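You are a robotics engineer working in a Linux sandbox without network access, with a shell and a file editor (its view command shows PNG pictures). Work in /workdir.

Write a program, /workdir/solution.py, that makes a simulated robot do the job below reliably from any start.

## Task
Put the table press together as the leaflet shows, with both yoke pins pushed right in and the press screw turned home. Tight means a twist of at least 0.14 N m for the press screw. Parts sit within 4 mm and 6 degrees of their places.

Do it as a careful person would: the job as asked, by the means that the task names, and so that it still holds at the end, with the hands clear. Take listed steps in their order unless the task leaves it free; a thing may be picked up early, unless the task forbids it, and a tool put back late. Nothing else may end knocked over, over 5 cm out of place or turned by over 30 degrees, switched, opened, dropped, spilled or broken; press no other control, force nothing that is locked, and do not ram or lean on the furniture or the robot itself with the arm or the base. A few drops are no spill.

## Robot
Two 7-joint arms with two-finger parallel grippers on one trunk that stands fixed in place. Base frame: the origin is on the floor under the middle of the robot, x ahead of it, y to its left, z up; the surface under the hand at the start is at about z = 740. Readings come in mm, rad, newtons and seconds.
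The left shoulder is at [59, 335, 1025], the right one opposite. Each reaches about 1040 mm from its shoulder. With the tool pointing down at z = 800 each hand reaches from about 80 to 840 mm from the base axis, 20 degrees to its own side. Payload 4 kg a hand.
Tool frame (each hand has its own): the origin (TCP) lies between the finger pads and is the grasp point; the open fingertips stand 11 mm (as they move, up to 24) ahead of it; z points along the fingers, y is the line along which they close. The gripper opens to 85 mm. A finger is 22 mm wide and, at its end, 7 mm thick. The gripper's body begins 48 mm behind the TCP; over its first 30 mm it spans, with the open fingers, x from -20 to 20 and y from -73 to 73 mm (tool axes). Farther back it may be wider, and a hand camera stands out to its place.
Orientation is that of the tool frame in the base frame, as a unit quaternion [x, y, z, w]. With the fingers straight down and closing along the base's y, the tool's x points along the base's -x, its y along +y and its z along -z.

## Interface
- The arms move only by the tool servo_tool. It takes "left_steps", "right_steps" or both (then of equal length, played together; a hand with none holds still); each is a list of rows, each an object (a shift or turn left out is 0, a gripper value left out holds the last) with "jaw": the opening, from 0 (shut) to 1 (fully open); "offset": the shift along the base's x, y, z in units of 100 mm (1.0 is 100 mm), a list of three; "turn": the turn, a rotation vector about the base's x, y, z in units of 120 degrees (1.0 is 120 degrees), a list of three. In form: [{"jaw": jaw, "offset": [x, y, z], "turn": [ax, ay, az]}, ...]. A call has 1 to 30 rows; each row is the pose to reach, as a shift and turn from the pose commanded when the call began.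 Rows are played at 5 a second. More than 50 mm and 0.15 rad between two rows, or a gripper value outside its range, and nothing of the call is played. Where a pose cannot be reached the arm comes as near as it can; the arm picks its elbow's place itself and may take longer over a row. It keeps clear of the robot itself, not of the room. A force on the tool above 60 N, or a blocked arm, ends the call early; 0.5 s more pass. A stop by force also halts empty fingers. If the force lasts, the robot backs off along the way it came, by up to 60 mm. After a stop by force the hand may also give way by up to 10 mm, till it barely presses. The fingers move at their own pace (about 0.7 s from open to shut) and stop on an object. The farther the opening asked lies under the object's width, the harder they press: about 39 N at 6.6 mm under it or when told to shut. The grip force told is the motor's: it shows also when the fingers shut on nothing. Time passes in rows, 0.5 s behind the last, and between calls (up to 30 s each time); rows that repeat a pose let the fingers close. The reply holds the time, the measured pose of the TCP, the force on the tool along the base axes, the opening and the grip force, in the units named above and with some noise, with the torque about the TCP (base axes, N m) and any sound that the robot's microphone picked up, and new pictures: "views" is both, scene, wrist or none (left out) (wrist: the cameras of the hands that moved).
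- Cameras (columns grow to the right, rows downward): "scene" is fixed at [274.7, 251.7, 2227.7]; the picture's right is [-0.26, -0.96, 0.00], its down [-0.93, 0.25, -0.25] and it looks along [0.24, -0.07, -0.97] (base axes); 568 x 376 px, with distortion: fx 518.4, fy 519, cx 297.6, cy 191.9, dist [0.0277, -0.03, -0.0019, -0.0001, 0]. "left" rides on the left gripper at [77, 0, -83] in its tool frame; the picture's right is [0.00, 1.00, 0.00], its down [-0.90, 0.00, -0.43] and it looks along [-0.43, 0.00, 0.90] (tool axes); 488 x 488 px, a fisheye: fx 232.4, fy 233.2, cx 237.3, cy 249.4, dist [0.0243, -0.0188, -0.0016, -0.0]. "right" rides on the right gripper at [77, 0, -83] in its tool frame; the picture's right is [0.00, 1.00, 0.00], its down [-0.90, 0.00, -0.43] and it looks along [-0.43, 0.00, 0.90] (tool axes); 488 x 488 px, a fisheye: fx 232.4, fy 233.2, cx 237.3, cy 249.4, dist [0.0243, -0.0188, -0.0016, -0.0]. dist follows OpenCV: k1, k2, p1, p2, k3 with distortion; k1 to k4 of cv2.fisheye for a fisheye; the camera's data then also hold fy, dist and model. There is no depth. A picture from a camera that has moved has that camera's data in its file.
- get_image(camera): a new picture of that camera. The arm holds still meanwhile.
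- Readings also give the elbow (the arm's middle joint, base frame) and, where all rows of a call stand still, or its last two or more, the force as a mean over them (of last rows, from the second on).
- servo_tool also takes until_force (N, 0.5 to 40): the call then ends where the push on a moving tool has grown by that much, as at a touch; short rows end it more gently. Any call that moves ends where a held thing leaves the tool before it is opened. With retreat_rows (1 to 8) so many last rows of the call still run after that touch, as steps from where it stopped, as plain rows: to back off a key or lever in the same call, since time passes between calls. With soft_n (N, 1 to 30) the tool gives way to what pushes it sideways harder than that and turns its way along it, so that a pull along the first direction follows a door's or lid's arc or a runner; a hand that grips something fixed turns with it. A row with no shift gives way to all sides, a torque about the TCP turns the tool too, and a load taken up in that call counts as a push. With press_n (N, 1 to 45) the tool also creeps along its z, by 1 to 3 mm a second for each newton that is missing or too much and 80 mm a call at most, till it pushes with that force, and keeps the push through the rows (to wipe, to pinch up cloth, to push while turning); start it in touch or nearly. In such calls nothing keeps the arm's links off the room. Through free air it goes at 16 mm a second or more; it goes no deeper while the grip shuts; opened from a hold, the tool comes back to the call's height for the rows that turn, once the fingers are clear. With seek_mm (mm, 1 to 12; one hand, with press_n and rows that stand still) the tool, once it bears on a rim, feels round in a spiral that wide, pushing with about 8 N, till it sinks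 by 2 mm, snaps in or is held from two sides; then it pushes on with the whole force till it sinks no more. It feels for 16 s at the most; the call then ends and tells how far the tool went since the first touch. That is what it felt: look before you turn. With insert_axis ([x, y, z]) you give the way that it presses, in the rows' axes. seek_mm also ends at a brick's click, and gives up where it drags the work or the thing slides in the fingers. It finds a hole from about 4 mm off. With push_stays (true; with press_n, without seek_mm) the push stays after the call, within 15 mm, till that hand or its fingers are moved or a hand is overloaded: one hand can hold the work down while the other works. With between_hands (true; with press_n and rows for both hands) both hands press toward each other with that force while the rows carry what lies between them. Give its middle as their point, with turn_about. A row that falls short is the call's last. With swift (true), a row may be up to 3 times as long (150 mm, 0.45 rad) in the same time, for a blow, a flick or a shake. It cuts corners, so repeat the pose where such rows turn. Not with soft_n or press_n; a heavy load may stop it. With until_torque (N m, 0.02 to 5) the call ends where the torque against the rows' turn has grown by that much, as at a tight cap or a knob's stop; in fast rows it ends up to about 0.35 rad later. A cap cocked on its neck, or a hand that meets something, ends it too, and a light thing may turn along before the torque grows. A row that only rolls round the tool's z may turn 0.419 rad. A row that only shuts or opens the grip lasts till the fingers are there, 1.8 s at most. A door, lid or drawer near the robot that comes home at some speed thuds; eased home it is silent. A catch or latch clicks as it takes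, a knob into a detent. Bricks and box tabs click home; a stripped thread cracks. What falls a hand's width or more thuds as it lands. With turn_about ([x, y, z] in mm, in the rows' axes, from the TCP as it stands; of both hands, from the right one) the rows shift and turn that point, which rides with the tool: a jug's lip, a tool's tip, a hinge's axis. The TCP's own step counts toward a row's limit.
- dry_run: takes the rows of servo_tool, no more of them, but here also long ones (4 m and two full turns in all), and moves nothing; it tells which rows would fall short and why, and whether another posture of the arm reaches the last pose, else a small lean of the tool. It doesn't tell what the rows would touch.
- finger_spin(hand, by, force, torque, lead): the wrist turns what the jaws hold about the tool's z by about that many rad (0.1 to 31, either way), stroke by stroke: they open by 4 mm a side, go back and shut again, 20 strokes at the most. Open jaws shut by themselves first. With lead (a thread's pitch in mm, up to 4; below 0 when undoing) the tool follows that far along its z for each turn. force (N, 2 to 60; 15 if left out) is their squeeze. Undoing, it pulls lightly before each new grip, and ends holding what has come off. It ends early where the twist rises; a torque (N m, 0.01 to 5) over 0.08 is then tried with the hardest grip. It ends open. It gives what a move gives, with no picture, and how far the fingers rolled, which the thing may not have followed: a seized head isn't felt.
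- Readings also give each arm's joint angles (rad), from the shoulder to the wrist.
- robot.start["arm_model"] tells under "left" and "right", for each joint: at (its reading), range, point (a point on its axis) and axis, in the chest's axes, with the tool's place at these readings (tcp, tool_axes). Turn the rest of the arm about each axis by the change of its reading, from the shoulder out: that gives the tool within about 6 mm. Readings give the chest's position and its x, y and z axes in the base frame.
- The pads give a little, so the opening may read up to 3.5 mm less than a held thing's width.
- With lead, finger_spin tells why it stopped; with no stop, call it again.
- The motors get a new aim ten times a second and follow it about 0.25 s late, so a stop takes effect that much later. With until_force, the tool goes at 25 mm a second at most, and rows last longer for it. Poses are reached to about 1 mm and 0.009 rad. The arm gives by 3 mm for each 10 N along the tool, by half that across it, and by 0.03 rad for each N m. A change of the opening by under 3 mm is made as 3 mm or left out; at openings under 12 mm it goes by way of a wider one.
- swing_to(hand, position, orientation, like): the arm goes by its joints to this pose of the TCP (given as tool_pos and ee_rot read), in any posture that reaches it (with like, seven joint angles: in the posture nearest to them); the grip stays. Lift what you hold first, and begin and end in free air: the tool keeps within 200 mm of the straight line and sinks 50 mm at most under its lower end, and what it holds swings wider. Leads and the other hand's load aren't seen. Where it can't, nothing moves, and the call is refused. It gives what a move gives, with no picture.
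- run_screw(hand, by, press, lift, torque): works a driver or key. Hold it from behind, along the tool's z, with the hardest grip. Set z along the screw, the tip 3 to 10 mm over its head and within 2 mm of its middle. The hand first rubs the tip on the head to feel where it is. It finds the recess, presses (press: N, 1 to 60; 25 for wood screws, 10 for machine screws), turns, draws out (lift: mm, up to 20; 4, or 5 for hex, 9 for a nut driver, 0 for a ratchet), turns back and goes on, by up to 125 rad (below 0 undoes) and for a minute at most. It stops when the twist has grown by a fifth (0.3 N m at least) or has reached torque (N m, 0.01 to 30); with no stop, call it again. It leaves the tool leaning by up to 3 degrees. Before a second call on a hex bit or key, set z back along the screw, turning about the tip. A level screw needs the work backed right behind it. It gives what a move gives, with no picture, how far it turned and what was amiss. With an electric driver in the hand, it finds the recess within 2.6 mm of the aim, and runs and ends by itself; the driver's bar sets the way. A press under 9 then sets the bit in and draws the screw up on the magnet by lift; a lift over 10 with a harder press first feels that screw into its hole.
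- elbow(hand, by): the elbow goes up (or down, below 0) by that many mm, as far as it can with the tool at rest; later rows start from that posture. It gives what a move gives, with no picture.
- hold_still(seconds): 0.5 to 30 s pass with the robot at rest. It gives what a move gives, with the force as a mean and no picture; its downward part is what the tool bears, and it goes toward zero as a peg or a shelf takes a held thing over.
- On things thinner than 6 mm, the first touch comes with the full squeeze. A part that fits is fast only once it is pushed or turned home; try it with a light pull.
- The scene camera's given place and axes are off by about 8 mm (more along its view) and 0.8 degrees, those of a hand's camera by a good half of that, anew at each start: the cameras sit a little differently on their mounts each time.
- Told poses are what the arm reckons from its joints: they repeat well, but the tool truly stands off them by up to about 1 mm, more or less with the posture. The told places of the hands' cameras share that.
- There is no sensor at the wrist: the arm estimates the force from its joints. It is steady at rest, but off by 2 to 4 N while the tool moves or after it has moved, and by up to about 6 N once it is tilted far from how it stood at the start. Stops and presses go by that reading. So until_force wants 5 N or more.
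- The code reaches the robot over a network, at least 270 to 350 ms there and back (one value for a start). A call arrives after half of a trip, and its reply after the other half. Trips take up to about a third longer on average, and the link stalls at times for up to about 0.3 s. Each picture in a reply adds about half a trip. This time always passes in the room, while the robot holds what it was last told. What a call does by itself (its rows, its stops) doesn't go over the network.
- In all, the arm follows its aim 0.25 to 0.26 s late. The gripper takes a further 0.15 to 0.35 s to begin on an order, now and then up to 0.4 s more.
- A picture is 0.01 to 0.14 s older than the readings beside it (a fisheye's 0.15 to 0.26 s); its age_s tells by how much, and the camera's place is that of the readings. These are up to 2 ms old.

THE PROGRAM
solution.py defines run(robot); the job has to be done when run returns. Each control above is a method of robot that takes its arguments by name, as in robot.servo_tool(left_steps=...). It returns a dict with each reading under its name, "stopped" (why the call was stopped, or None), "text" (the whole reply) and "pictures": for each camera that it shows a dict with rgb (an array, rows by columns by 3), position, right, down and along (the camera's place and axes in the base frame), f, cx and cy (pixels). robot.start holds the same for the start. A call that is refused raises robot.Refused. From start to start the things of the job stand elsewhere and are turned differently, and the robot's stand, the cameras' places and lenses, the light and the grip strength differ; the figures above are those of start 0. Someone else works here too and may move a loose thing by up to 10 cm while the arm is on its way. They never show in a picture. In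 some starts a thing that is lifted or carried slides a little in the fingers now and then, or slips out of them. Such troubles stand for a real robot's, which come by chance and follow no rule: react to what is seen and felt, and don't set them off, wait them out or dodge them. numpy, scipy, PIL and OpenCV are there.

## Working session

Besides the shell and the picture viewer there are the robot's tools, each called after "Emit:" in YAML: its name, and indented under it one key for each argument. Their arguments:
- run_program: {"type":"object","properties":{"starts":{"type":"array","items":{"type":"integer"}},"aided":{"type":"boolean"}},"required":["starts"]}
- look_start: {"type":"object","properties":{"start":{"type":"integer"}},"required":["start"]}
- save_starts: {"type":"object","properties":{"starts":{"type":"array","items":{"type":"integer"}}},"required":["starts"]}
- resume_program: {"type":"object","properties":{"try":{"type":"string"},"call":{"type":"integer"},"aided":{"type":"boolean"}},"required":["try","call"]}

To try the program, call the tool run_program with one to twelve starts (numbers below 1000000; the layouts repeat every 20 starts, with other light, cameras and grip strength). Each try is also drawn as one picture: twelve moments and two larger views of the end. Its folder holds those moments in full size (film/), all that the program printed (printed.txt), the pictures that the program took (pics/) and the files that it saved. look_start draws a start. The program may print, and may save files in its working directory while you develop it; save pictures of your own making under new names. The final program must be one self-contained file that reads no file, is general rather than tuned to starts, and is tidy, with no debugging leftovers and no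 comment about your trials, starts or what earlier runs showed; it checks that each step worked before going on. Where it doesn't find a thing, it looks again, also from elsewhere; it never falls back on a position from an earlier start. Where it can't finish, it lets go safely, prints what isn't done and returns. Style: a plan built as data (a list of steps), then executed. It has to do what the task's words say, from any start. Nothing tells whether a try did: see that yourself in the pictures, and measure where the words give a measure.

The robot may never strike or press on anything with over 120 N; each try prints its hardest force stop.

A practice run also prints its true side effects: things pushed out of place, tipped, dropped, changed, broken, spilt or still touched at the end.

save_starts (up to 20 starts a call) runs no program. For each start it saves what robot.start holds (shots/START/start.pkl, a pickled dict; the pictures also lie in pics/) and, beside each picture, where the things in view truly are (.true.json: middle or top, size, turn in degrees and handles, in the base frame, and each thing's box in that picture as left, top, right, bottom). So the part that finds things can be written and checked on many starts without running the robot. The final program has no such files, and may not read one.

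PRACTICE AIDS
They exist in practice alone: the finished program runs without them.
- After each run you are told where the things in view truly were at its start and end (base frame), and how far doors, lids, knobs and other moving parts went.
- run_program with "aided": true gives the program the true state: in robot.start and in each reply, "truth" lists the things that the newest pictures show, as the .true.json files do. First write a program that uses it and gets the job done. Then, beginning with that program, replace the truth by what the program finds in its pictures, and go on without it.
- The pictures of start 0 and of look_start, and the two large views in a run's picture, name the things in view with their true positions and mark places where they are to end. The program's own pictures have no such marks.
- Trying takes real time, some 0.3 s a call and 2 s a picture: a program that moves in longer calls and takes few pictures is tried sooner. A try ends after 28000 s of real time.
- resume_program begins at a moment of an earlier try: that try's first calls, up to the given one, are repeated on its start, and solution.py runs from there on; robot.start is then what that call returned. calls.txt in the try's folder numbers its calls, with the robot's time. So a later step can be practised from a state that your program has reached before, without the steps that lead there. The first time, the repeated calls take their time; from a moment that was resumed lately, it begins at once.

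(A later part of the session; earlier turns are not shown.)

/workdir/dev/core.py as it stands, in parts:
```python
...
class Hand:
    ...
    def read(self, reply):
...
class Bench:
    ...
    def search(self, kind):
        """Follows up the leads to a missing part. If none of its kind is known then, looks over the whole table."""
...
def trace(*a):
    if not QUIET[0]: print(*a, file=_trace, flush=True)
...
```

View /workdir/runs/035_start176/film.png

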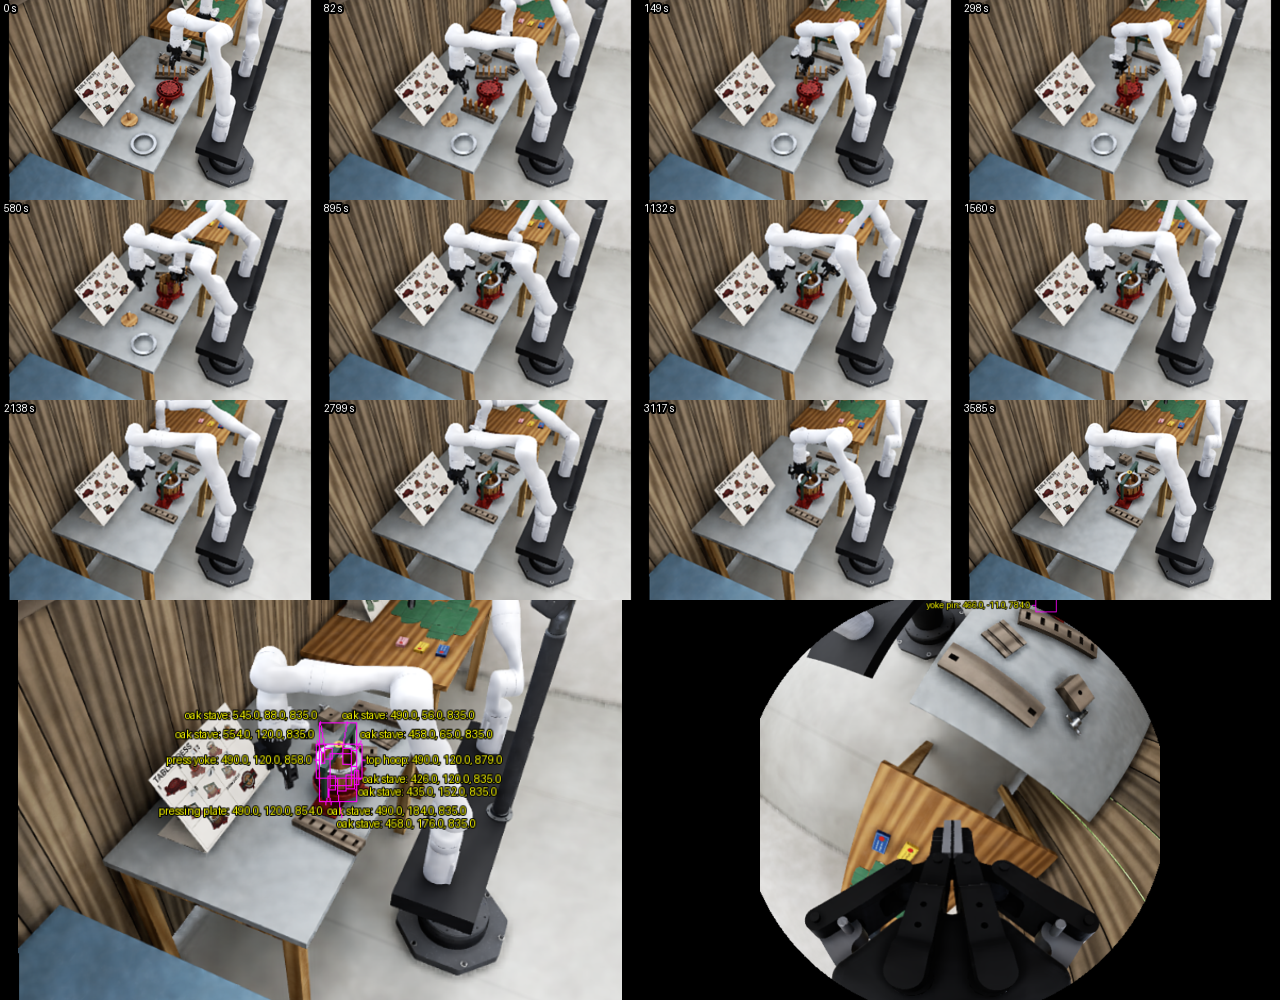

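```bash
cd /workdir && cat src/80_fit.py
```

```text
# ---------------------------------------------------------------- picking up and putting in

FEELING_STEP = 2.2              # mm a row
PROUD = 3.5                     # how far a part may stand out of its place under the fingertips
LONGEST_SLIDE = 10.0            # of a part between the fingers


@dataclass
class Load:
    """A part in the fingers."""
    kind: Kind
    held: np.ndarray            # its pose in the tool frame
    width: float
    hold: Hold
    origin: Part                # as it was picked up


def give_up_on(bench, part, reason, felt_for=True):
    """Forgets where a part was thought to be and looks for it afresh."""
    bench.forget(part)
    bench.phantoms += [part] if felt_for else []
    bench.look_around(part.middle, [part.kind])
    raise Failed(reason)


def drag_out(bench, part):
    """Lays the shut fingertips on a part that they cannot get around, and draws it into the open."""
    plan = Planner(bench).drag_for(part)
    if not plan:
        give_up_on(bench, part, f"no hand can get at the {part.kind.name}")
    hand, touch, way = plan
    trace("DRAG", part.kind.name, hand.name, where(touch), way)  # DEV
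    bench.tried.append((hand, touch))
    bench.travel(bench.use(hand), backed_off(touch), 0)
    felt = hand.move(backed_off(touch, 0.3), touch, shift(z=-6) @ touch, step=FEELING_STEP, until_force=5)
    felt = felt and gap(hand.pose, touch)[0] < 8
    trace("  touch", felt, hand.at - touch[:3, 3])  # DEV
    if felt:
        hand.play(straight_path(hand.pose, shift(*way) @ hand.pose, 3), press_n=7)
    hand.move(backed_off(hand.pose), step=12)
    if not felt:
        give_up_on(bench, part, f"the {part.kind.name} is not felt where it was seen")
    bench.forget(part)
    if not bench.examine(Part(part.kind, shift(*way) @ part.pose)):
        bench.leads.append(part.middle)


def pick_up(bench, job):
    hand, hold, part, kind = bench.use(job.hand), job.hold, job.part, job.part.kind
    TAG[0] = "pre " + kind.name  # DEV
    bench.travel(hand, backed_off(job.grip), hold.opening)
    if not job.workable(bench, hand.joints):
        hand.unwind(hand.pose, hand.points())
        bench.travel(hand, backed_off(job.grip))
    fit = refit([hand.look()], kind, part.pose, (kind.leeway, kind.leeway, 0, 0, 0, 2), bench.solids(part) + part.fixture,
                pose(part.middle), reaches=(7, 4, 2.5, 1.5))
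    note("pre", fit, part.pose)  # DEV
    if fit.share < 0.3:
        give_up_on(bench, part, f"the {kind.name} is not where it was", felt_for=False)
    origin = Part(kind, fit.pose @ job.take, part.fixture)
    tool = origin.pose @ hold.tool
    hand.move(backed_off(tool, 0.6), tool, step=12, until_force=10)
    trace("  at", (inverse(tool) @ hand.pose)[:3, 3], hand.force)  # DEV
    if gap(hand.pose, tool)[0] < 4:
        hand.set_opening(0)
    if abs(hand.opening - hold.width) > 3.5:
        width = hand.opening
        hand.set_opening(hold.opening)
        hand.move(backed_off(tool))
        give_up_on(bench, part, f"the fingers missed the {kind.name}: they stood {width} mm apart")
    bench.forget(part)
    drift = inverse(hand.pose) @ tool
    hand.load = Load(kind, shift(drift[0, 3], 0, drift[2, 3]) @ inverse(hold.tool), hand.opening, hold, origin)
    lift_out(bench, hand, origin)


def lift_out(bench, hand, part):
    """Draws a part out from under the pan of the base, if it lies there, and up out of what holds it."""
    points = part.points - bench.base[:3, 3]
    under_pan = PAN_RADIUS + 6 - np.linalg.norm(points[points[:, 2] < PAN_UNDERSIDE, :2], axis=1).min(initial=np.inf)
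    aside = max(0.0, under_pan) * unit(points.mean(0) * (1, 1, 0))
    steps = [4 * Z, aside + 5 * Z, aside + max(bench.sunk(part) + 8, 25) * Z]
    if hand.move(*(shift(*step) @ hand.pose for step in steps), step=6, until_force=25):
        let_go(hand)
        bench.leads.append(part.middle)
        raise Failed(f"the {part.kind.name} is stuck")


def look_at_load(hand, view, way, doubt):
    """Notes how a part sits in the fingers. The more doubt, the sooner it is taken to have slid or swivelled far."""
    load = hand.load
    pads, way = shift(z=fingertip(load.width) - 12), way @ view.tool[:3, :3]
    fits, most = [], load.hold.swivel
    spread = (2, 0.3, 1.5 if most else 0.4, 0.3, load.kind.swivel, 0.4)
    for slide, swivel in itertools.product((0, 4, 8), sorted(range(-most, most + 1, 5), key=abs)) if doubt and most else [(0, 0)]:
        axes = shift(*slide * (Z - way * way[2])) @ pads @ turn(Y, swivel)
        fit = refit([view], load.kind, axes @ inverse(pads) @ load.held, spread, axes=axes, carried=True,
                    reaches=(7, 4, 2.5, 1.5))
        fits.append((fit.weight * (doubt if fits else 1), fit))
    fit = max(fits, key=lambda pair: pair[0])[1]
    note("held", fit, load.held)  # DEV
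    if fit.share > 0.45:
        load.held = fit.pose


def look_at_base(bench, hand, view):
    """The base as this picture shows it, which takes out the arm's small errors in this posture."""
    solids = [solid for part in bench.fitted + [Part(hand.load.kind, hand.pose @ hand.load.held)] for solid in part.solids]
    screens = [solid.grown(2).moved(inverse(hand.base)) for solid in solids]
    fit = fit_outline([view], lambda eye: unhidden(eye, FLOOR_OUTLINE, screens), hand.base, (2, 2, 2, 0.5, 0.5, 0.5), bright_red)
    note("base", fit, hand.base)  # DEV
    return fit.pose if fit.share > 0.4 and fit.count > 40 else hand.base


def spiral(pitch, count, stretch):
    """So many points of a honeycomb from its middle outward, so many times farther along x than along y."""
    points = [pitch * np.array([i + j / 2, j * 0.866]) for i, j in itertools.product(range(-6, 7), repeat=2)]
    return sorted(points, key=lambda p: (round(length(p / (stretch, 1)), 1), heading(p)))[:count]


def feel_in(hand, seat, home, count):
    """Tries at the mouth, here and there, till the part goes in. Returns whether it did.

    A part that has slid in the fingers meets the rim early or late; depths count from where it was felt.
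    """
    load, way = hand.load, hand.base[:3, :3] @ seat.way
    across = frame((0, 0, 0), np.cross(hand.pose[:3, 1], way) + 0.01 * (X + Y), way)[:3, :3]

    def tool_at(offset, depth):
        return shift(*(across @ (*offset, depth - seat.depth))) @ home @ inverse(load.held)

    def depth_now():
        return seat.depth + (hand.at - tool_at((0, 0), seat.depth)[:3, 3]) @ way

    def on_to(depth):
        return shift(*(way * (depth - depth_now()))) @ hand.pose

    rim = 0.0
    hand.move(tool_at((0, 0), -seat.hover), step=25)
    for offset in spiral(seat.pitch, count, seat.stretch):
        hand.move(tool_at(offset, min(rim - 4, -20)), step=25)
        hand.move(tool_at(offset, rim + 8), step=FEELING_STEP, until_force=6)
        first = depth_now()  # DEV
        if depth_now() < rim + 5:
            rim = depth_now() - 1.5
            trace(f"  peck {offset} {first:.1f}")  # DEV
        else:
            hand.move(on_to(rim + seat.depth + 4), step=3, until_force=seat.push, soft_n=3)
            trace(f"  peck {offset} {first:.1f} then {depth_now():.1f}/{seat.depth:.1f}", hand.force, (inverse(home) @ hand.pose @ hand.load.held)[:3, 3])  # DEV
            if depth_now() > max(rim, -LONGEST_SLIDE) + seat.depth / 2 + 2:
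                return True
        hand.move(on_to(min(rim - 4, -20)), step=8)
    hand.move(on_to(min(rim, 0) - seat.hover), step=10)
    load.held = shift(*(-rim * way @ hand.pose[:3, :3])) @ load.held
    return False


def let_go(hand):
    """Opens the fingers and draws them off. Returns the part where it was left."""
    load, hand.load = hand.load, None
    part = Part(load.kind, hand.pose @ load.held)
    hand.set_opening(load.hold.opening - 2)
    if hand.move(backed_off(hand.pose), step=15):
        raise Failed(f"the {hand.name} hand does not come clear of the {load.kind.name}")
    return part


def put_in(bench, job):
    hand, seat = job.hand, job.seat
    for count, doubt in seat.rounds:
        home = job.home
        TAG[0] = "held " + job.part.kind.name  # DEV
        bench.travel(hand, job.hover @ inverse(hand.load.held))
        view = hand.look()
        trace('  hover', hand.force, hand.reply[hand.name + '_grasp_force'], hand.opening, hand.joints)  # DEV
        if doubt is not None:
            look_at_load(hand, view, hand.base[:3, :3] @ seat.way, doubt)
        if job.part.kind is STAVE:
            home[:2, 3] = apply(look_at_base(bench, hand, view), seat.home[:3, 3] * (1, 1, 0))[:2]
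        if feel_in(hand, seat, home, count):
            return
    raise Failed(f"the {job.part.kind.name} does not go into its place")


def put_down(bench, hand, goal):
    """Sets a load down, on the table or in what held it before, and notes how it lies."""
    seat = Seat(inverse(hand.base) @ goal.pose, [HERE], -Z, bench.sunk(goal), push=8.0)
    bench.travel(hand, seat.out(hand.base, seat.depth + seat.hover) @ goal.pose @ inverse(hand.load.held))
    if seat.depth < 15 or not feel_in(hand, seat, goal.pose, 19):
        hand.move(shift(z=-5) @ goal.pose @ inverse(hand.load.held), step=FEELING_STEP, until_force=6)
    trace("  down", (inverse(goal.pose) @ hand.pose @ hand.load.held)[:3, 3], hand.force)  # DEV
    part = let_go(hand)
    if not bench.examine(part):
        bench.leads.append(part.middle)


def press(hand, button, way):
    """Pushes with the shut fingertips where a part should be. Returns how far it stands out; below -4 if it is not there."""
    axes = hand.eased(pose(button - fingertip(0) * hand.pose[:3, 2], hand.pose[:3, :3]))[:3, :3]
    corners = lattice((-11, 11), (-7, 7), (fingertip(0),))[:, :3] @ axes.T
    touch = pose(button - corners[corners @ way > (corners @ way).max() - 1.5].mean(0), axes)
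    ready = shift(*(-25 * way)) @ touch
    hand.move(backed_off(ready, 0.5), opening=0, rest=1)
    if not hand.move(ready, step=5, until_force=12):
        hand.move(shift(*(5 * way)) @ touch, step=3, rest=2, until_force=40)
    proud = (touch[:3, 3] - hand.at) @ way
    trace(f"  press {proud:.1f}", hand.force)  # DEV
    hand.ease_off()
    hand.move(ready, backed_off(ready, 0.5), step=15)
    return proud


def press_home(bench, job):
    """Pushes a part right in, and feels that it is there and no longer stands out."""
    hand, seat = job.hand, job.seat
    for button in seat.buttons:
        proud = press(hand, apply(hand.base, button), hand.base[:3, :3] @ seat.way)
        if abs(proud) > PROUD:
            bench.leads.append(apply(job.home, job.part.kind.middle))
            raise Failed(f"the {job.part.kind.name} is felt {proud:.1f} mm off its place")


def fit_part(bench, kind, seats):
    """Brings one part of this kind into one of these seats, by way of the table if no single grip will do."""
    seats = [seat for seat in seats if seat not in bench.filled]
    for _ in range(5):
        bench.search(kind)
        job = Planner(bench).next_job(kind, seats)
        if not job:
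            drag_out(bench, bench.of_kind(kind)[0])
            continue
        bench.tried += [(job.hand, job.grip), (job.hand, job.home @ job.hold.tool)]
        pick_up(bench, job)
        if job.seat not in seats:
            put_down(bench, job.hand, Part(kind, job.home))
            continue
        try:
            put_in(bench, job)
        except Slipped as slip:
            if not job.lined_up():
                raise
            print(f"{slip}: feeling whether it fell into its place")
            trace("SLIP AT SEAT", kind.name, where(job.hand.pose))  # DEV
        let_go(job.hand)
        press_home(bench, job)
        bench.fitted.append(Part(kind, job.home))
        bench.filled.add(job.seat)
        return
    raise Failed(f"the {kind.name} does not come to lie so that it can be put in")
```

```bash
cd /workdir && ls runs/035_start176/ | head -30; cat dev/devtools.py | head -80; cat dev/sumr.py
```

```text
calls.txt
film
film.png
log.pkl
pics
printed.txt
solution.py
trace.txt


# ---------------------------------------------------------------- DEV
import pickle, time, traceback
np.set_printoptions(suppress=True, precision=2, linewidth=250)
LOG, TAG, CALLS, POINTS = [], ["start"], [0], []
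_trace = open("trace.txt", "w") if __name__ != "core" else None
QUIET = [False]
def trace(*a):
    if not QUIET[0]: print(*a, file=_trace, flush=True)
_look = Hand.look
def _logged(self):
    v = _look(self)
    pic = self.reply["pictures"][self.name]
    LOG.append(dict(tag=TAG[0], hand=self.name, pic={k: pic[k] for k in pic if k != "rgb"}, rgb=np.asarray(pic["rgb"], np.uint8), tool=self.pose, w=self.opening,
                    t=self.reply["t"], truth={}, q=self.joints))
    return v
Hand.look = _logged
def note(what, fit, guess):
    d = inverse(guess) @ fit.pose
    LOG[-1]["truth"][what] = (guess, fit.pose)
    trace(f"  {what} #{len(LOG) - 1} {fit.share:.2f} {fit.count}", d[:3, 3].round(1), np.degrees(rotvec(d[:3, :3])).round(1))
ALL_SEATS = SLOTS + ON_STAVES + ON_FLOOR + SOCKETS + PIN_HOLES + NUT
def state(bench):
    S = lambda ss: [(s.pose, s.half, s.round) for s in ss]
    P = lambda ps: [(p.kind.name, p.pose, S(p.fixture)) for p in ps]
    return dict(hands={h.name: dict(offset=h.mount.offset, balance=h.mount.balance, base=h.base) for h in bench.hands}, base=bench.base,
                loose=P(bench.loose), fitted=P(bench.fitted), fixtures=S(bench.fixtures), filled=[ALL_SEATS.index(s) for s in bench.filled], busy=bench.busy.name, leads=bench.leads[:])
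def restore(bench, s):
    S = lambda ss: [Solid(*x) for x in ss]
    K = {k.name: k for k in COUNTS}
    P = lambda ps: [Part(K[n], p, S(f)) for n, p, f in ps]
    for h in bench.hands:
        d = s["hands"][h.name]; h.mount.offset, h.mount.balance, h.base = d["offset"], d["balance"], d["base"]
    bench.base = s["base"]; bench.press = [solid.moved(bench.base) for solid in BASE_SOLIDS + LEAFLET]
    bench.loose, bench.fitted, bench.fixtures = P(s["loose"]), P(s["fitted"]), S(s["fixtures"])
    bench.filled = {ALL_SEATS[i] for i in s["filled"]}; bench.busy = getattr(bench, s["busy"]); bench.yoke_seen = True; bench.leads = list(s.get("leads", []))
BENCH = []
def checkpoint(bench, step):
    BENCH[:] = [bench]
    POINTS.append(dict(step=step.name, call=CALLS[0], state=state(bench)))
def where(p):
    y, l = yaw_and_lean(p)
    return f"{p[:3,3].round()} yaw {y:.0f} lean {l.round()}"
class Counting:
    def __init__(self, robot): self._r = robot; self.start = robot.start; self.Refused = robot.Refused
    def __getattr__(self, name):
        f = getattr(self._r, name)
        def call(**k):
            CALLS[0] += 1
            r = f(**k)
            if r["stopped"] and "asked" not in r["stopped"]: trace("   STOP", name, r["stopped"][:200])
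            for line in r["text"].split("\n"):
                if "sound" in line or "hear" in line or "microphone" in line: trace("   SOUND", line[:200])
            return r
        return call
_run = run
RESUME, SKIP, EXTRA = None, (), None
def run(robot):
    global PLAN
    t0 = time.time()
    PLAN = [s for s in PLAN if not any(w in s.name for w in SKIP)]
    if RESUME:
        CALLS[0] = RESUME["call"]
        PLAN = [Step("restore", lambda b: restore(b, RESUME["state"]))] + PLAN[[s.name for s in PLAN].index(RESUME["step"]):]
    if EXTRA: PLAN.append(Step("extra", EXTRA, tries=1))
    try:
        _run(Counting(robot))
    except Exception:
        traceback.print_exc(); trace("CRASH", traceback.format_exc()[-600:])
    trace("END real", round(time.time() - t0), "cpu", round(time.process_time()))
    pickle.dump(dict(log=LOG, hands=state(BENCH[0])["hands"], points=POINTS, end=state(BENCH[0])), open("log.pkl", "wb"))
"sumr.py NNN : short summary of the traces of a run"
import sys,glob,re
for f in sorted(glob.glob(f'/workdir/runs/{sys.argv[1]}_*/trace.txt'),key=lambda f:int(f.split('start')[1].split('/')[0])):
    L=open(f).read().split('\n'); out=[]; pk={}; kind=None
    for l in L:
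        if l.startswith('JOB'): kind=l.split()[1] if l.split()[1]!='press' and l.split()[1]!='pressing' else l.split()[2]; pk.setdefault(kind,[]).append(0)
        if l.startswith('  peck') and kind: pk[kind][-1]+=1
        if re.match(r'TROUBLE|SLIP|CRASH|   SHORT|   STOP(?!.*held thing)|  grip|DETOUR|GAVEUP|  stray found',l): out.append(re.sub(r'TROUBLE .*?(in a slot|the staves|inside|sockets|right in|the nut|home|closely at the press screw) ','T ',l)[:int(sys.argv[2]) if len(sys.argv)>2 else 170])
    out=[l for i,l in enumerate(out) if (i==0 or l!=out[i-1]) and 'slipped out' not in l]
    print('==',f.split('/')[-2],' '.join(k+':'+','.join(map(str,v)) for k,v in pk.items()),'swings',sum('SWING' in l for l in L),'strokes',sum('  stroke' in l for l in L),'free',sum('tighten free' in l for l in L),[l.split()[-3::2] for l in L if 'tighten [' in l][:4])
    for l in out[:int(sys.argv[3]) if len(sys.argv)>3 else 8]: print('   ',l.strip())
```

```bash
cd /workdir && awk '/STEP stand the yoke/{f=1} f' runs/035_start176/trace.txt | cut -c1-220 | head -230
```

```text
STEP stand the yoke in its sockets 787 call 332
JOB yoke right cost 23 0 w 22.0 take [ 517. -327.  922.] yaw 175 lean [-0.  0.] put [488. 120. 947.] yaw -90 lean [-0. -0.]
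  pre #49 0.99 94 [ 0.3  0.  -0. ] [-0. -0. -0.]
  at [-0.29  0.1   0.36] [1.2 1.4 0.4]
  hover [-0.4  1.1 -5.2] 33.3 22.1 [ 0.71  0.84 -0.3   0.75  0.22  1.58  0.66]
  held #50 0.84 57 [ 0.5 -0.7 -0.1] [0.2 0.1 0.3]
  peck [0. 0.] 8.3 then 31.6/31.6 [0.4 1.  3.4] [-1.14 -0.12 -0.01]
  press -1.5 [-1.   0.2  4.2]
STEP push pin 1 right in 838 call 352
JOB pin right cost 49 2 w 16.0 take [ 411. -213.  777.] yaw -18 lean [0. 0.] put [453.  -3. 804.] yaw -0 lean [ 0. 20.]
  pre #51 0.73 77 [ 0.  -1.1 -0.1] [2.1 0.  0. ]
  at [0.53 0.09 0.52] [-1.2 -1.6 -0.2]
  hover [-1.8  1.1  0.7] 33.3 16.0 [ 0.11  0.76 -0.69  1.97  0.47  0.37  2.1 ]
  held #52 0.46 29 [-2.5  0.2  2.2] [-0.  -2.9 -0. ]
  peck [0. 0.] 1.9
  peck [-0.65 -1.13] 2.0
  peck [ 0.65 -1.13] 2.8
  peck [1.3 0. ] 3.7
  peck [0.65 1.13] 3.6
  peck [-0.65  1.13] 2.0
  peck [-1.3  0. ] 2.1
  hover [-0.3 -0.1 -0.8] 33.2 16.0 [ 0.15  0.72 -0.65  2.02  0.57  0.3   1.98]
  held #53 0.46 24 [-1.6 -0.6  2.9] [0.6 4.6 0. ]
  peck [0. 0.] 7.5 then 25.9/32.0 [-16.9   0.9  -1.4] [-2.35 -0.74 -6.69]
  press 9.5 [-20.9  -0.9   5. ]
TROUBLE push pin 1 right in the pin is felt 9.5 mm off its place
STEP push pin 1 right in 936 call 397
     stray pin 0.61/177 [469.   4. 785.] 0.61/177 [469.   4. 785.] 0.60/179 [469.   3. 785.]
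     stray pin 0.66/193 [469.   4. 785.] 0.66/193 [469.   4. 785.] 0.70/169 [469.   4. 785.]
  stray found pin [469.   4. 785.] [ 1.    0.02 -0.  ]
JOB pin left cost 63 6 w 16.0 take [449.  -3. 804.] yaw 0 lean [ 5. 20.] put [453.  -3. 805.] yaw -1 lean [ 5. 20.]
  pre #62 0.75 48 [ 0.2 -0.3  1. ] [ 0.3  0.2 -0. ]
  at [-0.09 -0.27 -0.49] [ 0.6 -0.7  2.3]
TROUBLE push pin 1 right in the pin is stuck
STEP push pin 1 right in 1038 call 425
     stray pin 0.59/180 [469.   5. 783.] 0.59/180 [469.   5. 783.] 0.59/179 [469.   4. 783.]
     stray pin 0.67/184 [469.   4. 785.] 0.67/184 [469.   4. 785.] 0.67/184 [469.   4. 785.]
  stray found pin [469.   4. 785.] [ 1. -0. -0.]
JOB pin right cost 69 8 w 16.0 take [445.  -2. 802.] yaw -4 lean [20. 19.] put [446.  -2. 803.] yaw -4 lean [20. 19.]
  pre #71 0.62 40 [-0.  -0.4 -0.1] [ 1.1  0.  -0. ]
  at [-0.75 -0.05 -0.19] [-1.3  0.2 -1.2]
TROUBLE push pin 1 right in the pin is stuck
STEP push pin 1 right in 1133 call 453
     stray pin 0.63/177 [469.   4. 784.] 0.63/177 [469.   4. 784.] 0.63/177 [469.   4. 784.]
     stray pin 0.72/193 [469.   4. 784.] 0.72/193 [469.   4. 784.] 0.71/191 [469.   4. 784.]
  stray found pin [469.   4. 784.] [ 1.   -0.01 -0.  ]
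JOB pin left cost 72 8 w 16.0 take [445.  -2. 801.] yaw -4 lean [21. 19.] put [448.   1. 804.] yaw -2 lean [20. 10.]
  pre #80 0.61 39 [-0.   0.5  1.6] [-0.4 -0.  -0. ]
  at [ 0.62 -0.26  0.28] [ 2.1 -0.1  2.2]
TROUBLE push pin 1 right in the pin is stuck
STEP push pin 1 right in 1233 call 481
     stray pin 0.40/147 [537. -28. 752.] 0.37/133 [437.   5. 785.] 0.37/133 [437.   5. 785.]
     stray pin 0.39/151 [537. -28. 752.] 0.34/112 [537. -28. 748.] 0.34/112 [537. -28. 748.]
  stray found pin [537. -28. 752.] [0.99 0.03 0.12]
JOB pin right cost 52 2 w 16.0 take [ 424. -171.  777.] yaw -19 lean [0. 0.] put [453.  -9. 801.] yaw -0 lean [ 0. 40.]
  pre #89 0.70 74 [ 0.  -1.   0.2] [2.6 0.  0. ]
  at [ 0.02 -0.2   0.52] [-0.4  1.4 -1.2]
   SHORT right 5 1 None [401.  -8. 801.] yaw -0 lean [ 0. 40.] [-0.25  0.96 -0.9   2.14  0.92  0.03  1.96]
   SWING right 1123 [400.  -6. 805.] yaw 0 lean [ 1. 41.] to [401.  -8. 801.] yaw -0 lean [ 0. 40.]
  hover [-1.9 -1.   9.3] 32.5 15.5 [-0.24  0.96 -0.87  2.13  0.24  0.04  2.64]
  held #90 0.43 21 [1.6 0.5 1.4] [-0.3  0.8 -0. ]
  peck [0. 0.] -8.8
  peck [-0.65 -1.13] -9.1
  peck [ 0.65 -1.13] -9.4
  peck [1.3 0. ] -12.0
  peck [0.65 1.13] -9.3
  peck [-0.65  1.13] -8.9
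  peck [-1.3  0. ] -9.2
  hover [ 0.7  0.1 -2.8] 33.5 15.5 [-0.23  0.94 -0.86  2.16  0.31  0.    2.55]
  held #91 0.37 23 [-18.2   0.3  -4.9] [ -0.3 -17.5  -0.1]
  peck [0. 0.] 1.5
  peck [-0.65 -1.13] 1.6
  peck [ 0.65 -1.13] 1.5
  peck [1.3 0. ] 1.4
  peck [0.65 1.13] 1.4
  peck [-0.65  1.13] 1.6
  peck [-1.3  0. ] 2.0
  peck [-1.95 -1.13] 1.4
  peck [ 0.   -2.25] 1.7
  peck [ 1.95 -1.13] 1.5
  peck [1.95 1.13] -1.4
  peck [0.   2.25] 1.6
  peck [-1.95  1.13] 1.8
  peck [-1.3  -2.25] 1.9
  peck [ 1.3  -2.25] 1.7
  peck [2.6 0. ] 1.3
  peck [1.3  2.25] 1.4
  peck [-1.3   2.25] 1.5
  peck [-2.6  0. ] 2.6
  hover [ 0.2 -0.4 -0.1] 32.7 15.5 [-0.24  0.95 -0.87  2.16  0.62  0.02  2.24]
  held #92 0.41 27 [-9.8 -0.5 -2.2] [ 0.5 -3.3  0. ]
  peck [0. 0.] 0.6
  peck [-0.65 -1.13] 0.6
  peck [ 0.65 -1.13] 0.7
  peck [1.3 0. ] 0.5
  peck [0.65 1.13] 0.5
  peck [-0.65  1.13] 0.7
  peck [-1.3  0. ] 0.6
  peck [-1.95 -1.13] 0.7
  peck [ 0.   -2.25] 0.8
  peck [ 1.95 -1.13] 0.3
  peck [1.95 1.13] 0.2
  peck [0.   2.25] 0.7
  peck [-1.95  1.13] 2.1
  peck [-1.3  -2.25] 0.7
  peck [ 1.3  -2.25] 0.4
  peck [2.6 0. ] 0.3
  peck [1.3  2.25] 0.3
  peck [-1.3   2.25] 0.4
  peck [-2.6  0. ] 1.9
TROUBLE push pin 1 right in the pin does not go into its place
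  down [ 1.98 -0.49 -1.09] [ 0.9  0.5 -0.7]
     stray pin 0.63/276 [ 435. -175.  757.] 0.63/276 [ 435. -175.  757.] 0.63/276 [ 435. -175.  757.]
  stray found pin [ 435. -175.  757.] [ 0.97 -0.25  0.  ]
STEP push pin 1 right in 1652 call 668
JOB pin left cost 62 8 w 16.0 take [ 415. -170.  778.] yaw -15 lean [ 5. -1.] put [453. -10. 802.] yaw -2 lean [ 5. 40.]
  pre #97 0.75 77 [-0.   0.2  1.6] [-1. -0. -0.]
  at [-0.52 -0.3  -0.73] [-1.   2.6  0.6]
  hover [ 1.1 -1.4  7.1] 32.5 15.5 [ 0.93  1.09 -0.26  1.12  0.6   1.6   1.86]
  held #98 0.59 41 [0.8 0.4 1.7] [-0.2 -1.1 -0. ]
  peck [0. 0.] -8.2
  peck [-0.65 -1.13] -7.9
  peck [ 0.65 -1.13] -8.3
  peck [1.3 0. ] -10.8
  peck [0.65 1.13] -7.9
  peck [-0.65  1.13] -7.9
  peck [-1.3  0. ] -8.0
  hover [ 1.8 -0.5  1.6] 32.7 15.5 [ 0.93  1.08 -0.27  1.16  0.6   1.58  1.82]
  held #99 0.72 48 [-9.2 -0.6 -3.7] [ 0.7 -1.7  0. ]
  peck [0. 0.] 7.8 then 35.4/32.0 [-0.5 -3.   6. ] [ 6.52 -2.01  3.36]
  press -0.5 [-8.3 -0.9  5.7]
STEP push pin 2 right in 1760 call 713
DRAG pin left [526. -24. 782.] yaw -165 lean [-15.  -0.] [38.57 45.96  0.  ]
  touch True [ 0.71 -0.43  1.15]
     stray pin 0.08/105 [577.  14. 748.] 0.08/105 [577.  14. 748.] 0.06/96 [575.  96. 750.]
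     stray pin 0.40/130 [528. -28. 752.] 0.40/130 [528. -28. 752.] 0.37/139 [530. -28. 752.]
     stray pin 0.32/212 [533. -25. 757.] 0.32/125 [539. -26. 751.] 0.32/125 [539. -26. 751.]
     stray pin 0.20/124 [ 666. -163.  759.] 0.14/119 [ 668. -163.  760.] 0.14/119 [ 668. -163.  760.]
     pin 0.43 0.31 [331. 126.] 14
     pin 0.4 0.19 [311. 152.] -90
     pin 0.36 0.2 [307. 106.] -88
     pin 0.32 0.35 [537. 278.] 3
     stray pin 0.42/58 [501. 233. 920.] 0.34/45 [505. 245. 880.] 0.30/56 [506. 233. 926.]
     stray pin 0.28/203 [574. 274. 759.] 0.28/203 [574. 274. 759.] 0.29/215 [574. 274. 759.]
     stray pin 0.32/161 [555. 277. 763.] 0.32/161 [555. 277. 763.] 0.26/182 [575. 274. 759.]
     pin 0.49 0.28 [309.  31.] -88
     pin 0.43 0.19 [880. 140.] 91
     pin 0.39 0.43 [ 606. -293.] 170
     pin 0.37 0.37 [478. -33.] 174
  found pin [ 606. -293.  758.] [-0.98  0.17  0.  ]
DETOUR pin right cost 203 93 w 72.0 take [ 611. -286.  770.] yaw -100 lean [0. 0.] put [ 553. -215.  760.] yaw -45 lean [-0. -0.]
  pre #132 0.30 34 [ 0.  -4.3  3.7] [0.5 0.  0. ]
     pin 0.44 0.29 [ 676. -249.] 153
     pin 0.43 0.37 [ 663. -349.] -96
     pin 0.33 0.27 [ 457. -128.] 179
     pin 0.33 0.44 [ 726. -257.] -111
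     stray pin 0.31/97 [ 719. -244.  755.] 0.31/97 [ 719. -244.  755.] 0.21/121 [ 706. -260.  759.]
     stray pin 0.31/88 [ 711. -245.  763.] 0.31/88 [ 711. -245.  763.] 0.30/90 [ 711. -244.  763.]
TROUBLE push pin 2 right in the pin is not where it was
STEP push pin 2 right in 2155 call 811
     pin 0.44 0.23 [339. 127.] 12
     pin 0.38 0.2 [309. 153.] -85
     pin 0.33 0.39 [308. 108.] -87
     pin 0.31 0.39 [548. 277.] 2
     stray pin 0.44/60 [501. 233. 920.] 0.32/65 [502. 238. 919.] 0.37/56 [500. 237. 918.]
     stray pin 0.34/184 [555. 276. 765.] 0.34/184 [555. 276. 765.] 0.28/117 [504. 238. 937.]
     stray pin 0.26/204 [573. 273. 762.] 0.26/204 [573. 273. 762.] 0.26/204 [573. 273. 762.]
     pin 0.44 0.26 [307.  30.] -89
     pin 0.44 0.22 [877. 139.] 90
     pin 0.35 0.48 [843. 133.] 177
     pin 0.34 0.35 [789. 142.] 17
     stray pin 0.44/115 [ 715. -262.  769.] 0.34/140 [ 715. -268.  764.] 0.34/140 [ 715. -268.  764.]
     stray pin 0.20/93 [ 718. -263.  769.] 0.17/103 [ 722. -247.  753.] 0.17/103 [ 722. -247.  753.]
     pin 0.33 0.25 [792. 702.] 3
     pin 0.26 0.49 [606. 319.] 85
     pin 0.26 0.26 [755. 702.] 174
     pin 0.25 0.38 [509. 278.] 172
  found pin [606. 319. 758.] [0.09 1.   0.  ]
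DETOUR pin left cost 197 86 w 72.0 take [605. 315. 770.] yaw 175 lean [0. 0.] put [659. 200. 760.] yaw -90 lean [-0.  0.]
  pre #166 0.28 25 [ 0.  -0.2 -2.4] [1.4 0.  0. ]
     pin 0.34 0.34 [552. 215.] 96
     pin 0.33 0.27 [556. 174.] -74
     pin 0.3 0.27 [442. 196.] -93
     pin 0.29 0.24 [441. 234.] 92
     stray pin 0.39/74 [497. 238. 873.] 0.29/104 [502. 241. 886.] 0.28/86 [498. 238. 873.]
     stray pin 0.24/170 [570. 276. 760.] 0.24/170 [570. 276. 760.] 0.23/180 [574. 274. 759.]
TROUBLE push pin 2 right in the pin is not where it was
STEP push pin 2 right in 2447 call 887
     pin 0.44 0.27 [340. 128.] 9
     pin 0.38 0.14 [310. 153.] -87
     pin 0.35 0.27 [308. 109.] -87
     pin 0.33 0.35 [631. 702.] -8
     stray pin 0.45/60 [501. 234. 920.] 0.39/55 [501. 233. 921.] 0.30/56 [503. 230. 925.]
     stray pin 0.27/210 [577. 274. 760.] 0.27/210 [577. 274. 760.] 0.33/161 [573. 274. 756.]
     stray pin 0.36/185 [524. 279. 763.] 0.36/185 [524. 279. 763.] 0.33/102 [571. 276. 756.]
     pin 0.46 0.24 [308.  29.] -90
     pin 0.42 0.21 [877. 139.] 91
     pin 0.39 0.48 [ 605. -292.] 170
     pin 0.36 0.36 [478. -33.] 174
  found pin [ 605. -292.  758.] [-0.99  0.17  0.  ]
DETOUR pin right cost 200 93 w 72.0 take [ 611. -286.  770.] yaw 80 lean [0. 0.] put [ 563. -175.  760.] yaw 135 lean [-0. -0.]
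  pre #191 0.32 29 [ 0.  -2.9 -0.9] [-3.4  0.   0. ]
  at [ 0.36 -3.97 -7.27] [-0.4  2.7 -0.3]
     pin 0.45 0.26 [ 678. -249.] 144
     pin 0.42 0.38 [ 662. -350.] -97
     pin 0.32 0.27 [ 457. -128.] 176
     pin 0.31 0.37 [ 732. -258.] -95
     stray pin 0.30/74 [ 720. -244.  750.] 0.20/128 [ 721. -245.  762.] 0.20/128 [ 721. -245.  762.]
     stray pin 0.26/96 [ 712. -246.  761.] 0.24/80 [ 711. -245.  763.] 0.24/80 [ 711. -245.  763.]
TROUBLE push pin 2 right in the fingers missed the pin: they stood 84.8 mm apart
STEP push pin 2 right in 2679 call 948
     pin 0.44 0.32 [333. 126.] 13
     pin 0.39 0.16 [307. 152.] -86
     pin 0.32 0.32 [309. 105.] -87
     pin 0.32 0.37 [538. 278.] 2
     stray pin 0.41/65 [507. 244. 882.] 0.41/56 [501. 233. 920.] 0.30/62 [499. 229. 849.]
     stray pin 0.30/168 [541. 278. 763.] 0.30/168 [541. 278. 763.] 0.30/219 [573. 274. 758.]
     stray pin 0.34/166 [579. 274. 756.] 0.31/173 [571. 274. 758.] 0.32/135 [579. 274. 755.]
     pin 0.46 0.25 [308.  28.] -89
     pin 0.43 0.2 [880. 140.] 92
     pin 0.41 0.4 [ 613. -293.] 170
     pin 0.38 0.37 [478. -33.] 174
  found pin [ 613. -293.  758.] [-0.99  0.17  0.  ]
DETOUR pin right cost 236 93 w 72.0 take [ 618. -287.  770.] yaw -100 lean [0. 0.] put [ 563. -175.  760.] yaw -45 lean [-0. -0.]
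  pre #216 0.31 36 [ 0.  -4.5 -4.1] [0.5 0.  0. ]
  at [ 0.78 -0.06  0.43] [-0.9  1.4  0.4]
     pin 0.49 0.33 [ 625. -348.] -97
     pin 0.47 0.28 [ 677. -250.] 150
     pin 0.34 0.5 [ 724. -257.] -104
     pin 0.3 0.24 [ 459. -130.] 179
```

```bash
cd /workdir && python3 dev/sumr.py 035
```

```text
== 035_start152 stave:1,1,1,1,3,1,1,1,3,1,1,3 hoop:1 plate:1 yoke:1 pin:1,1 screw:2 swings 0 strokes 25 free 5 [['0.86', '0.02']]
    DETOUR press screw left cost 291 88 w 11.6 take [ 842. -155.  768.] yaw 146 lean [ 37. -25.] put [751. 235. 768.] yaw 90 lean [  0. -45.]
    stray found press screw [750. 209. 753.] [-0. -1.  0.]
== 035_start163 stave:3,1,1,1,6,1,1,1,1,1,1,6 hoop:1 plate:1 yoke:1 pin:1,3 screw:5 swings 0 strokes 25 free 0 [['0.46', '0.00']]
== 035_start164 stave:1,1,1,1,1,1,1,1,1,1,3,1 hoop:1 plate:1 yoke:1 pin:1,4 screw:1 swings 0 strokes 24 free 0 [['0.41', '-0.10']]
== 035_start166 stave:3,1,1,1,1,3,1,1,2,1,2,6 hoop:1 plate:1 yoke:1 pin:1,1 screw:3 swings 0 strokes 24 free 3 [['0.53', '0.07']]
== 035_start167 stave:1,1,1,1,3,1,1,1,3,1,1,1 hoop:1 plate:1 yoke:1 pin:1,1 screw:1 swings 0 strokes 25 free 1 [['0.77', '0.02']]
== 035_start168 stave:1,1,3,1,1,1,2,3,6,1,6,4 hoop:1 plate:1 yoke:1 pin:1,1 screw:1 swings 0 strokes 24 free 4 [['0.47', '0.11']]
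== 035_start171 stave:1,1,1,1,1,1,7,1,1,1,1,1 hoop:1 plate:1 yoke:1 pin:1,1 screw:1 swings 0 strokes 24 free 0 [['0.16', '-0.15']]
== 035_start172 stave:1,3,1,1,1,1,1,3,6,3,6,1 hoop:1 plate:1 yoke:1 pin:1,1 screw:1 swings 0 strokes 25 free 0 [['0.50', '-0.06']]
    DETOUR press screw left cost 291 88 w 11.6 take [ 841. -154.  768.] yaw 146 lean [ 37. -24.] put [750. 235. 768.] yaw 90 lean [  0. -45.]
    stray found press screw [753. 211. 753.] [-0. -1.  0.]
== 035_start175 stave:3,1,1,1,1,1,1,1,1,1,1,1 hoop:1 plate:1 yoke:1 pin:1,4 screw:1 swings 0 strokes 25 free 0 [['0.48', '0.07']]
== 035_start176 stave:1,1,1,1,1,1,5,1,1,1,1,1 hoop:1 plate:1 yoke:1 pin:8,0,0,0,45,8 swings 1 strokes 0 free 0 []
    T the pin is felt 9.5 mm off its place
    stray found pin [469.   4. 785.] [ 1.    0.02 -0.  ]
    T the pin is stuck
    stray found pin [469.   4. 785.] [ 1. -0. -0.]
    T the pin is stuck
    stray found pin [469.   4. 784.] [ 1.   -0.01 -0.  ]
    T the pin is stuck
    stray found pin [537. -28. 752.] [0.99 0.03 0.12]
== 035_start183 stave:1,1,1,1,1,1,1,1,1,1,1,1 hoop:1 plate:0,1 yoke:1 pin:1,1 screw:1 swings 0 strokes 25 free 0 [['0.95', '0.06']]
    T the pressing plate is not where it was
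== 035_start192 stave:1,1,1,1,1,1,1,3,2,3,2,3 hoop:1 plate:1 yoke:1 pin:1,1 screw:1 swings 0 strokes 24 free 0 [['0.48', '0.16']]
    DETOUR press screw left cost 291 88 w 11.6 take [ 844. -154.  768.] yaw 146 lean [ 38. -25.] put [751. 233. 768.] yaw 90 lean [ -0. -45.]
    stray found press screw [755. 209. 753.] [-0.01 -1.    0.  ]
```

```bash
cd /workdir && python3 - <<'E'
import glob,re
rows=[]
for f in sorted(glob.glob('runs/0[23]*_*/trace.txt')):
    L=open(f).read().split('\n'); kind=None; last=None; job=None
    for l in L:
        if l.startswith('JOB') or l.startswith('DETOUR'): kind=l.split()[1]; job=l
        if kind=='pin' and l.startswith('  peck') and 'then' in l: last=l
        if kind=='pin' and l.startswith('  press'):
            m=re.search(r'then ([-\d.]+)/',last or '')
            rows.append((f.split('/')[1], float(m.group(1)) if m else None, float(l.split()[1]), l.split(None,2)[2], (last or '').split('/32.0')[-1], job.split('put')[-1]))
            last=None
print(len(rows))
import numpy as np
d=np.array([r[1] or 0 for r in rows]); p=np.array([r[2] for r in rows])
print(np.percentile(d,[0,5,10,25,50,75,90,100]), np.percentile(p,[0,5,10,25,50,75,90,95,100]))
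for r in rows:
    if (r[1] or 0)<30.5 or abs(r[2])>1.8: print(r)
E
sed -n 1,140p src/60_parts.py
```

```text
136
[ 0.    30.175 30.7   32.675 33.1   33.6   34.    35.5  ] [-5.2 -1.  -0.6 -0.1  0.2  0.8  1.1  1.3  9.5]
('022_start72', 29.5, -0.0, '[-7.1 -0.6  2.8]', ' [-9.9  0.4  2. ] [-1.13  1.02 -2.63]', ' [548. 198. 806.] yaw 4 lean [ 16. -29.]')
('022_start73', 30.4, 1.1, '[-8.9 -1.1  2. ]', ' [-11.3   0.5   1.5] [ 0.31 -0.83 -1.79]', ' [356.  45. 809.] yaw 0 lean [-0. 20.]')
('022_start73', 29.2, 1.9, '[-14.1   2.    2.8]', ' [-9.9  4.9  4.2] [-0.31  0.5  -3.37]', ' [356. 302. 805.] yaw -1 lean [ -0. -40.]')
('023_start78', 34.5, -2.1, '[-3.   2.2  2.9]', ' [-7.   2.1  4.2] [-1.2   0.63  2.39]', ' [403.  -3. 804.] yaw -1 lean [ 0. 20.]')
('023_start80', 34.1, -1.9, '[-7.7  1.   1.8]', ' [-3.1  0.8 -1.9] [-0.21 -0.68  1.91]', ' [549. -11. 803.] yaw -4 lean [11. 39.]')
('023_start90', 30.2, -1.0, '[-5.4  0.3  2.6]', ' [-11.2   1.1  -4. ] [-2.38 -0.05 -1.56]', ' [398.   1. 804.] yaw -2 lean [20. 10.]')
('027_start116', 30.1, 1.4, '[-9.1 -1.5  3.5]', ' [-13.2   0.5   7.5] [-0.5  -0.17 -2.43]', ' [456. 243. 804.] yaw -0 lean [ -0. -20.]')
('031_start130', 29.7, 0.7, '[-7.4 -1.6  1.1]', ' [-8.5 -1.3  2.5] [-0.44  0.38 -2.51]', ' [405. 244. 806.] yaw -0 lean [ -0. -20.]')
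('032_start145', None, -4.7, '[-0.7  0.4  1.5]', '', ' [455. -53. 805.] yaw -0 lean [ 0. 20.]')
('032_start146', None, -5.2, '[ 0.2 -0.1 -1.5]', '', ' [455.  96. 804.] yaw -0 lean [ 0. 20.]')
('035_start176', 25.9, 9.5, '[-20.9  -0.9   5. ]', ' [-16.9   0.9  -1.4] [-2.35 -0.74 -6.69]', ' [453.  -3. 804.] yaw -0 lean [ 0. 20.]')


# ---------------------------------------------------------------- the loose parts

@dataclass(eq=False)
class Hold:
    """A way to grip a part: the tool's pose in the part's frame."""
    tool: np.ndarray
    width: float
    cost: float
    play: float = 7.0           # room on each side between the open fingers and the part
    swivel: int = 20            # up to which angle the camera can tell how the part has turned between the fingers

    @property
    def opening(self):
        return self.width + 2 * self.play


def holds(site, width, tilts, reaches, cost=0.0, play=7.0, swivel=20):
    """Holds at a site whose z is the way in and whose y is the closing line; the fingertips reach so far past it."""
    return [Hold(site @ turn(Y, tilt) @ shift(z=reach - fingertip(width)), width,
                 cost + 0.3 * abs(tilt) + 2 * (reaches[0] - reach), play, swivel) for tilt in tilts for reach in reaches]


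@dataclass(eq=False)
class Kind:
    """All that is known of one kind of part, in its own frame."""
    name: str
    outline: Callable           # its edges as seen from an eye
    tint: Callable              # how much a colour is the part's own
    solids: list
    find: Callable              # the parts that pictures show, as they are laid out, in an area of the table
    alike: list = field(default_factory=lambda: [HERE])     # the turns that leave it as it was
    holds: list = field(default_factory=list)               # those that are fit for putting it in
    rough_holds: list = field(default_factory=list)         # those that only serve to set it down elsewhere
    rests: list = field(default_factory=list)               # the turns in which it may lie; it is set down in the first
    cue: Callable = None                                    # what gives it away in a picture
    probes: np.ndarray = None                               # points where the cue shows (+1) or does not (-1)
    swivel: float = 2.0                                     # how far it usually turns between the fingers
    leeway: float = 3.0                                     # how far it usually is from where it was found

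    def points(self):
        return np.vstack([solid.points() for solid in self.solids])

    def middle(self):
        return (self.points.min(0) + self.points.max(0)) / 2

    def distance(self, a, b):
        """How far the part in one pose stands out of itself in another."""
        return np.min([solid.distance(apply(inverse(a) @ b, self.points)) for solid in self.solids], axis=0).max()


@dataclass(eq=False)
class Part:
    """A part where it was last seen, with the fixture that holds it there."""
    kind: Kind
    pose: np.ndarray
    fixture: list = field(default_factory=list)

    def solids(self):
        return [solid.moved(self.pose) for solid in self.kind.solids]

    @property
    def points(self):
        return apply(self.pose, self.kind.points)

    @property
    def middle(self):
        return apply(self.pose, self.kind.middle)


def refit(views, kind, guess, spread, hidden_by=(), axes=HERE, **options):
    """Fits a part's pose with the spread given in other axes, which ride with the part."""
    to_part = inverse(guess) @ axes
    screens = [solid.moved(inverse(guess)) for solid in hidden_by]

    def model(eye):
        eye = apply(to_part, eye)
        return moved(inverse(to_part), unhidden(eye, kind.outline(eye), screens))

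    fit = fit_outline(views, model, axes, spread, kind.tint, **options)
    return replace(fit, pose=fit.pose @ inverse(to_part))


def lattice(xs, ys, zs, weight=1.0):
    return np.array(list(itertools.product(xs, ys, zs, [weight])), float)


def ring(radius, z, count, weight=1.0):
    return np.array([(*turn(Z, angle)[:2, 0] * radius, z, weight) for angle in np.arange(count) * 360 / count])


def spins(step):
    return [turn(Z, angle) for angle in range(0, 360, step)]


def on_table(p):
    """The upright pose on the table under this one."""
    return flat(p[0, 3], p[1, 3], TABLE, heading(p[:3, 0]))


# ---- staves: the frame lies on the top, x along the width

STAVE_WIDTH, STAVE_THICK, STAVE_LENGTH = 26.0, 11.0, 100.0
RACK_PITCH, RACK_HEIGHT, RACK_STAVE_TOP = 42.0, 24.0, TABLE + 106.0
RACK_PLACES = [shift(y=RACK_PITCH * (k - 2.5)) for k in range(6)]


def stave_outline(eye):
    corner = np.array([STAVE_WIDTH / 2, STAVE_THICK / 2, 0])
    return box_outline(eye, -corner - STAVE_LENGTH * Z, corner, (3, 1, 6), rounding=2.0)


def find_staves(views, area):
    """The staves that stand in racks, as long as there are three or more in each."""
    grid = level_grid(*area, RACK_STAVE_TOP, 2.5)
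    oak = evidence(views, oakness, grid, (-4, -25, -50))

    def layers():
        for yaw in range(0, 180, 3):
            across, along = np.abs(stencil_axes(135, 2.5, yaw))
            stave = (np.abs(wrap(along - RACK_PITCH / 2, RACK_PITCH)) < 5.5) & (across < 13) & (along < 120)
            yield yaw, filtered(oak, contrast_stencil(stave, (along < 130) & (across < 26) & ~stave))

    def in_rack(top):
        return box(on_table(top), 25, 26, 0, RACK_HEIGHT)

    def outline_above_rack(eye, places):
        edges = np.vstack([moved(place, stave_outline(eye - place[:3, 3])) for place in places])
        return edges[edges[:, 2] > -72]

    def stands_at(top):
        return evidence(views, oakness, apply(top, level_grid((-9, 10), (-3, 4), 0, 3.0)), (-4, -25, -50)).mean() > 0.5

    found = []
    for _, point, yaw in peaks(layers(), grid, 3, 150):
        places = [place for place in RACK_PLACES if stands_at(flat(*point, yaw) @ place)]
```

```bash
cd /workdir && sed -n 385,400p runs/035_start176/calls.txt | cut -c1-300; ls runs/035_start176/pics | sed -n 100,130p; cat dev/mont.py
```

```text
385 912.8 s servo_tool
386 914.6 s servo_tool
387 915.7 s servo_tool
388 919.1 s servo_tool
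389 922.0 s servo_tool
390 924.0 s servo_tool
391 925.0 s servo_tool
392 926.7 s servo_tool
393 928.2 s servo_tool
394 930.1 s servo_tool
395 933.5 s servo_tool
396 934.9 s servo_tool
397 936.5 s servo_tool
398 942.0 s servo_tool
399 946.9 s servo_tool
400 948.0 s servo_tool
1053_right.png
1056_right.json
1056_right.png
1058_right.json
1058_right.png
1060_right.json
1060_right.png
1068_right.json
1068_right.png
1070_right.json
1070_right.png
1072_right.json
1072_right.png
1074_right.json
1074_right.png
1077_right.json
1077_right.png
1079_right.json
1079_right.png
1081_right.json
1081_right.png
1083_right.json
1083_right.png
1087_left.json
1087_left.png
1089_left.json
1089_left.png
1091_left.json
1091_left.png
1093_left.json
1093_left.png
import cv2,sys,numpy as np
def mont(ims,cols):
    h=max(i.shape[0] for i in ims); w=max(i.shape[1] for i in ims)
    rows=(len(ims)+cols-1)//cols
    out=np.zeros((rows*h,cols*w,3),np.uint8)
    for k,i in enumerate(ims):
        out[k//cols*h:k//cols*h+i.shape[0],k%cols*w:k%cols*w+i.shape[1]]=i
    return out
if __name__=='__main__':
    o=sys.argv[1]; cols=int(sys.argv[2]); sc=float(sys.argv[3])
    ims=[cv2.resize(cv2.imread(f),None,fx=sc,fy=sc,interpolation=cv2.INTER_CUBIC if sc>1 else cv2.INTER_AREA) for f in sys.argv[4:]]
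    cv2.imwrite(o,mont(ims,cols))
```

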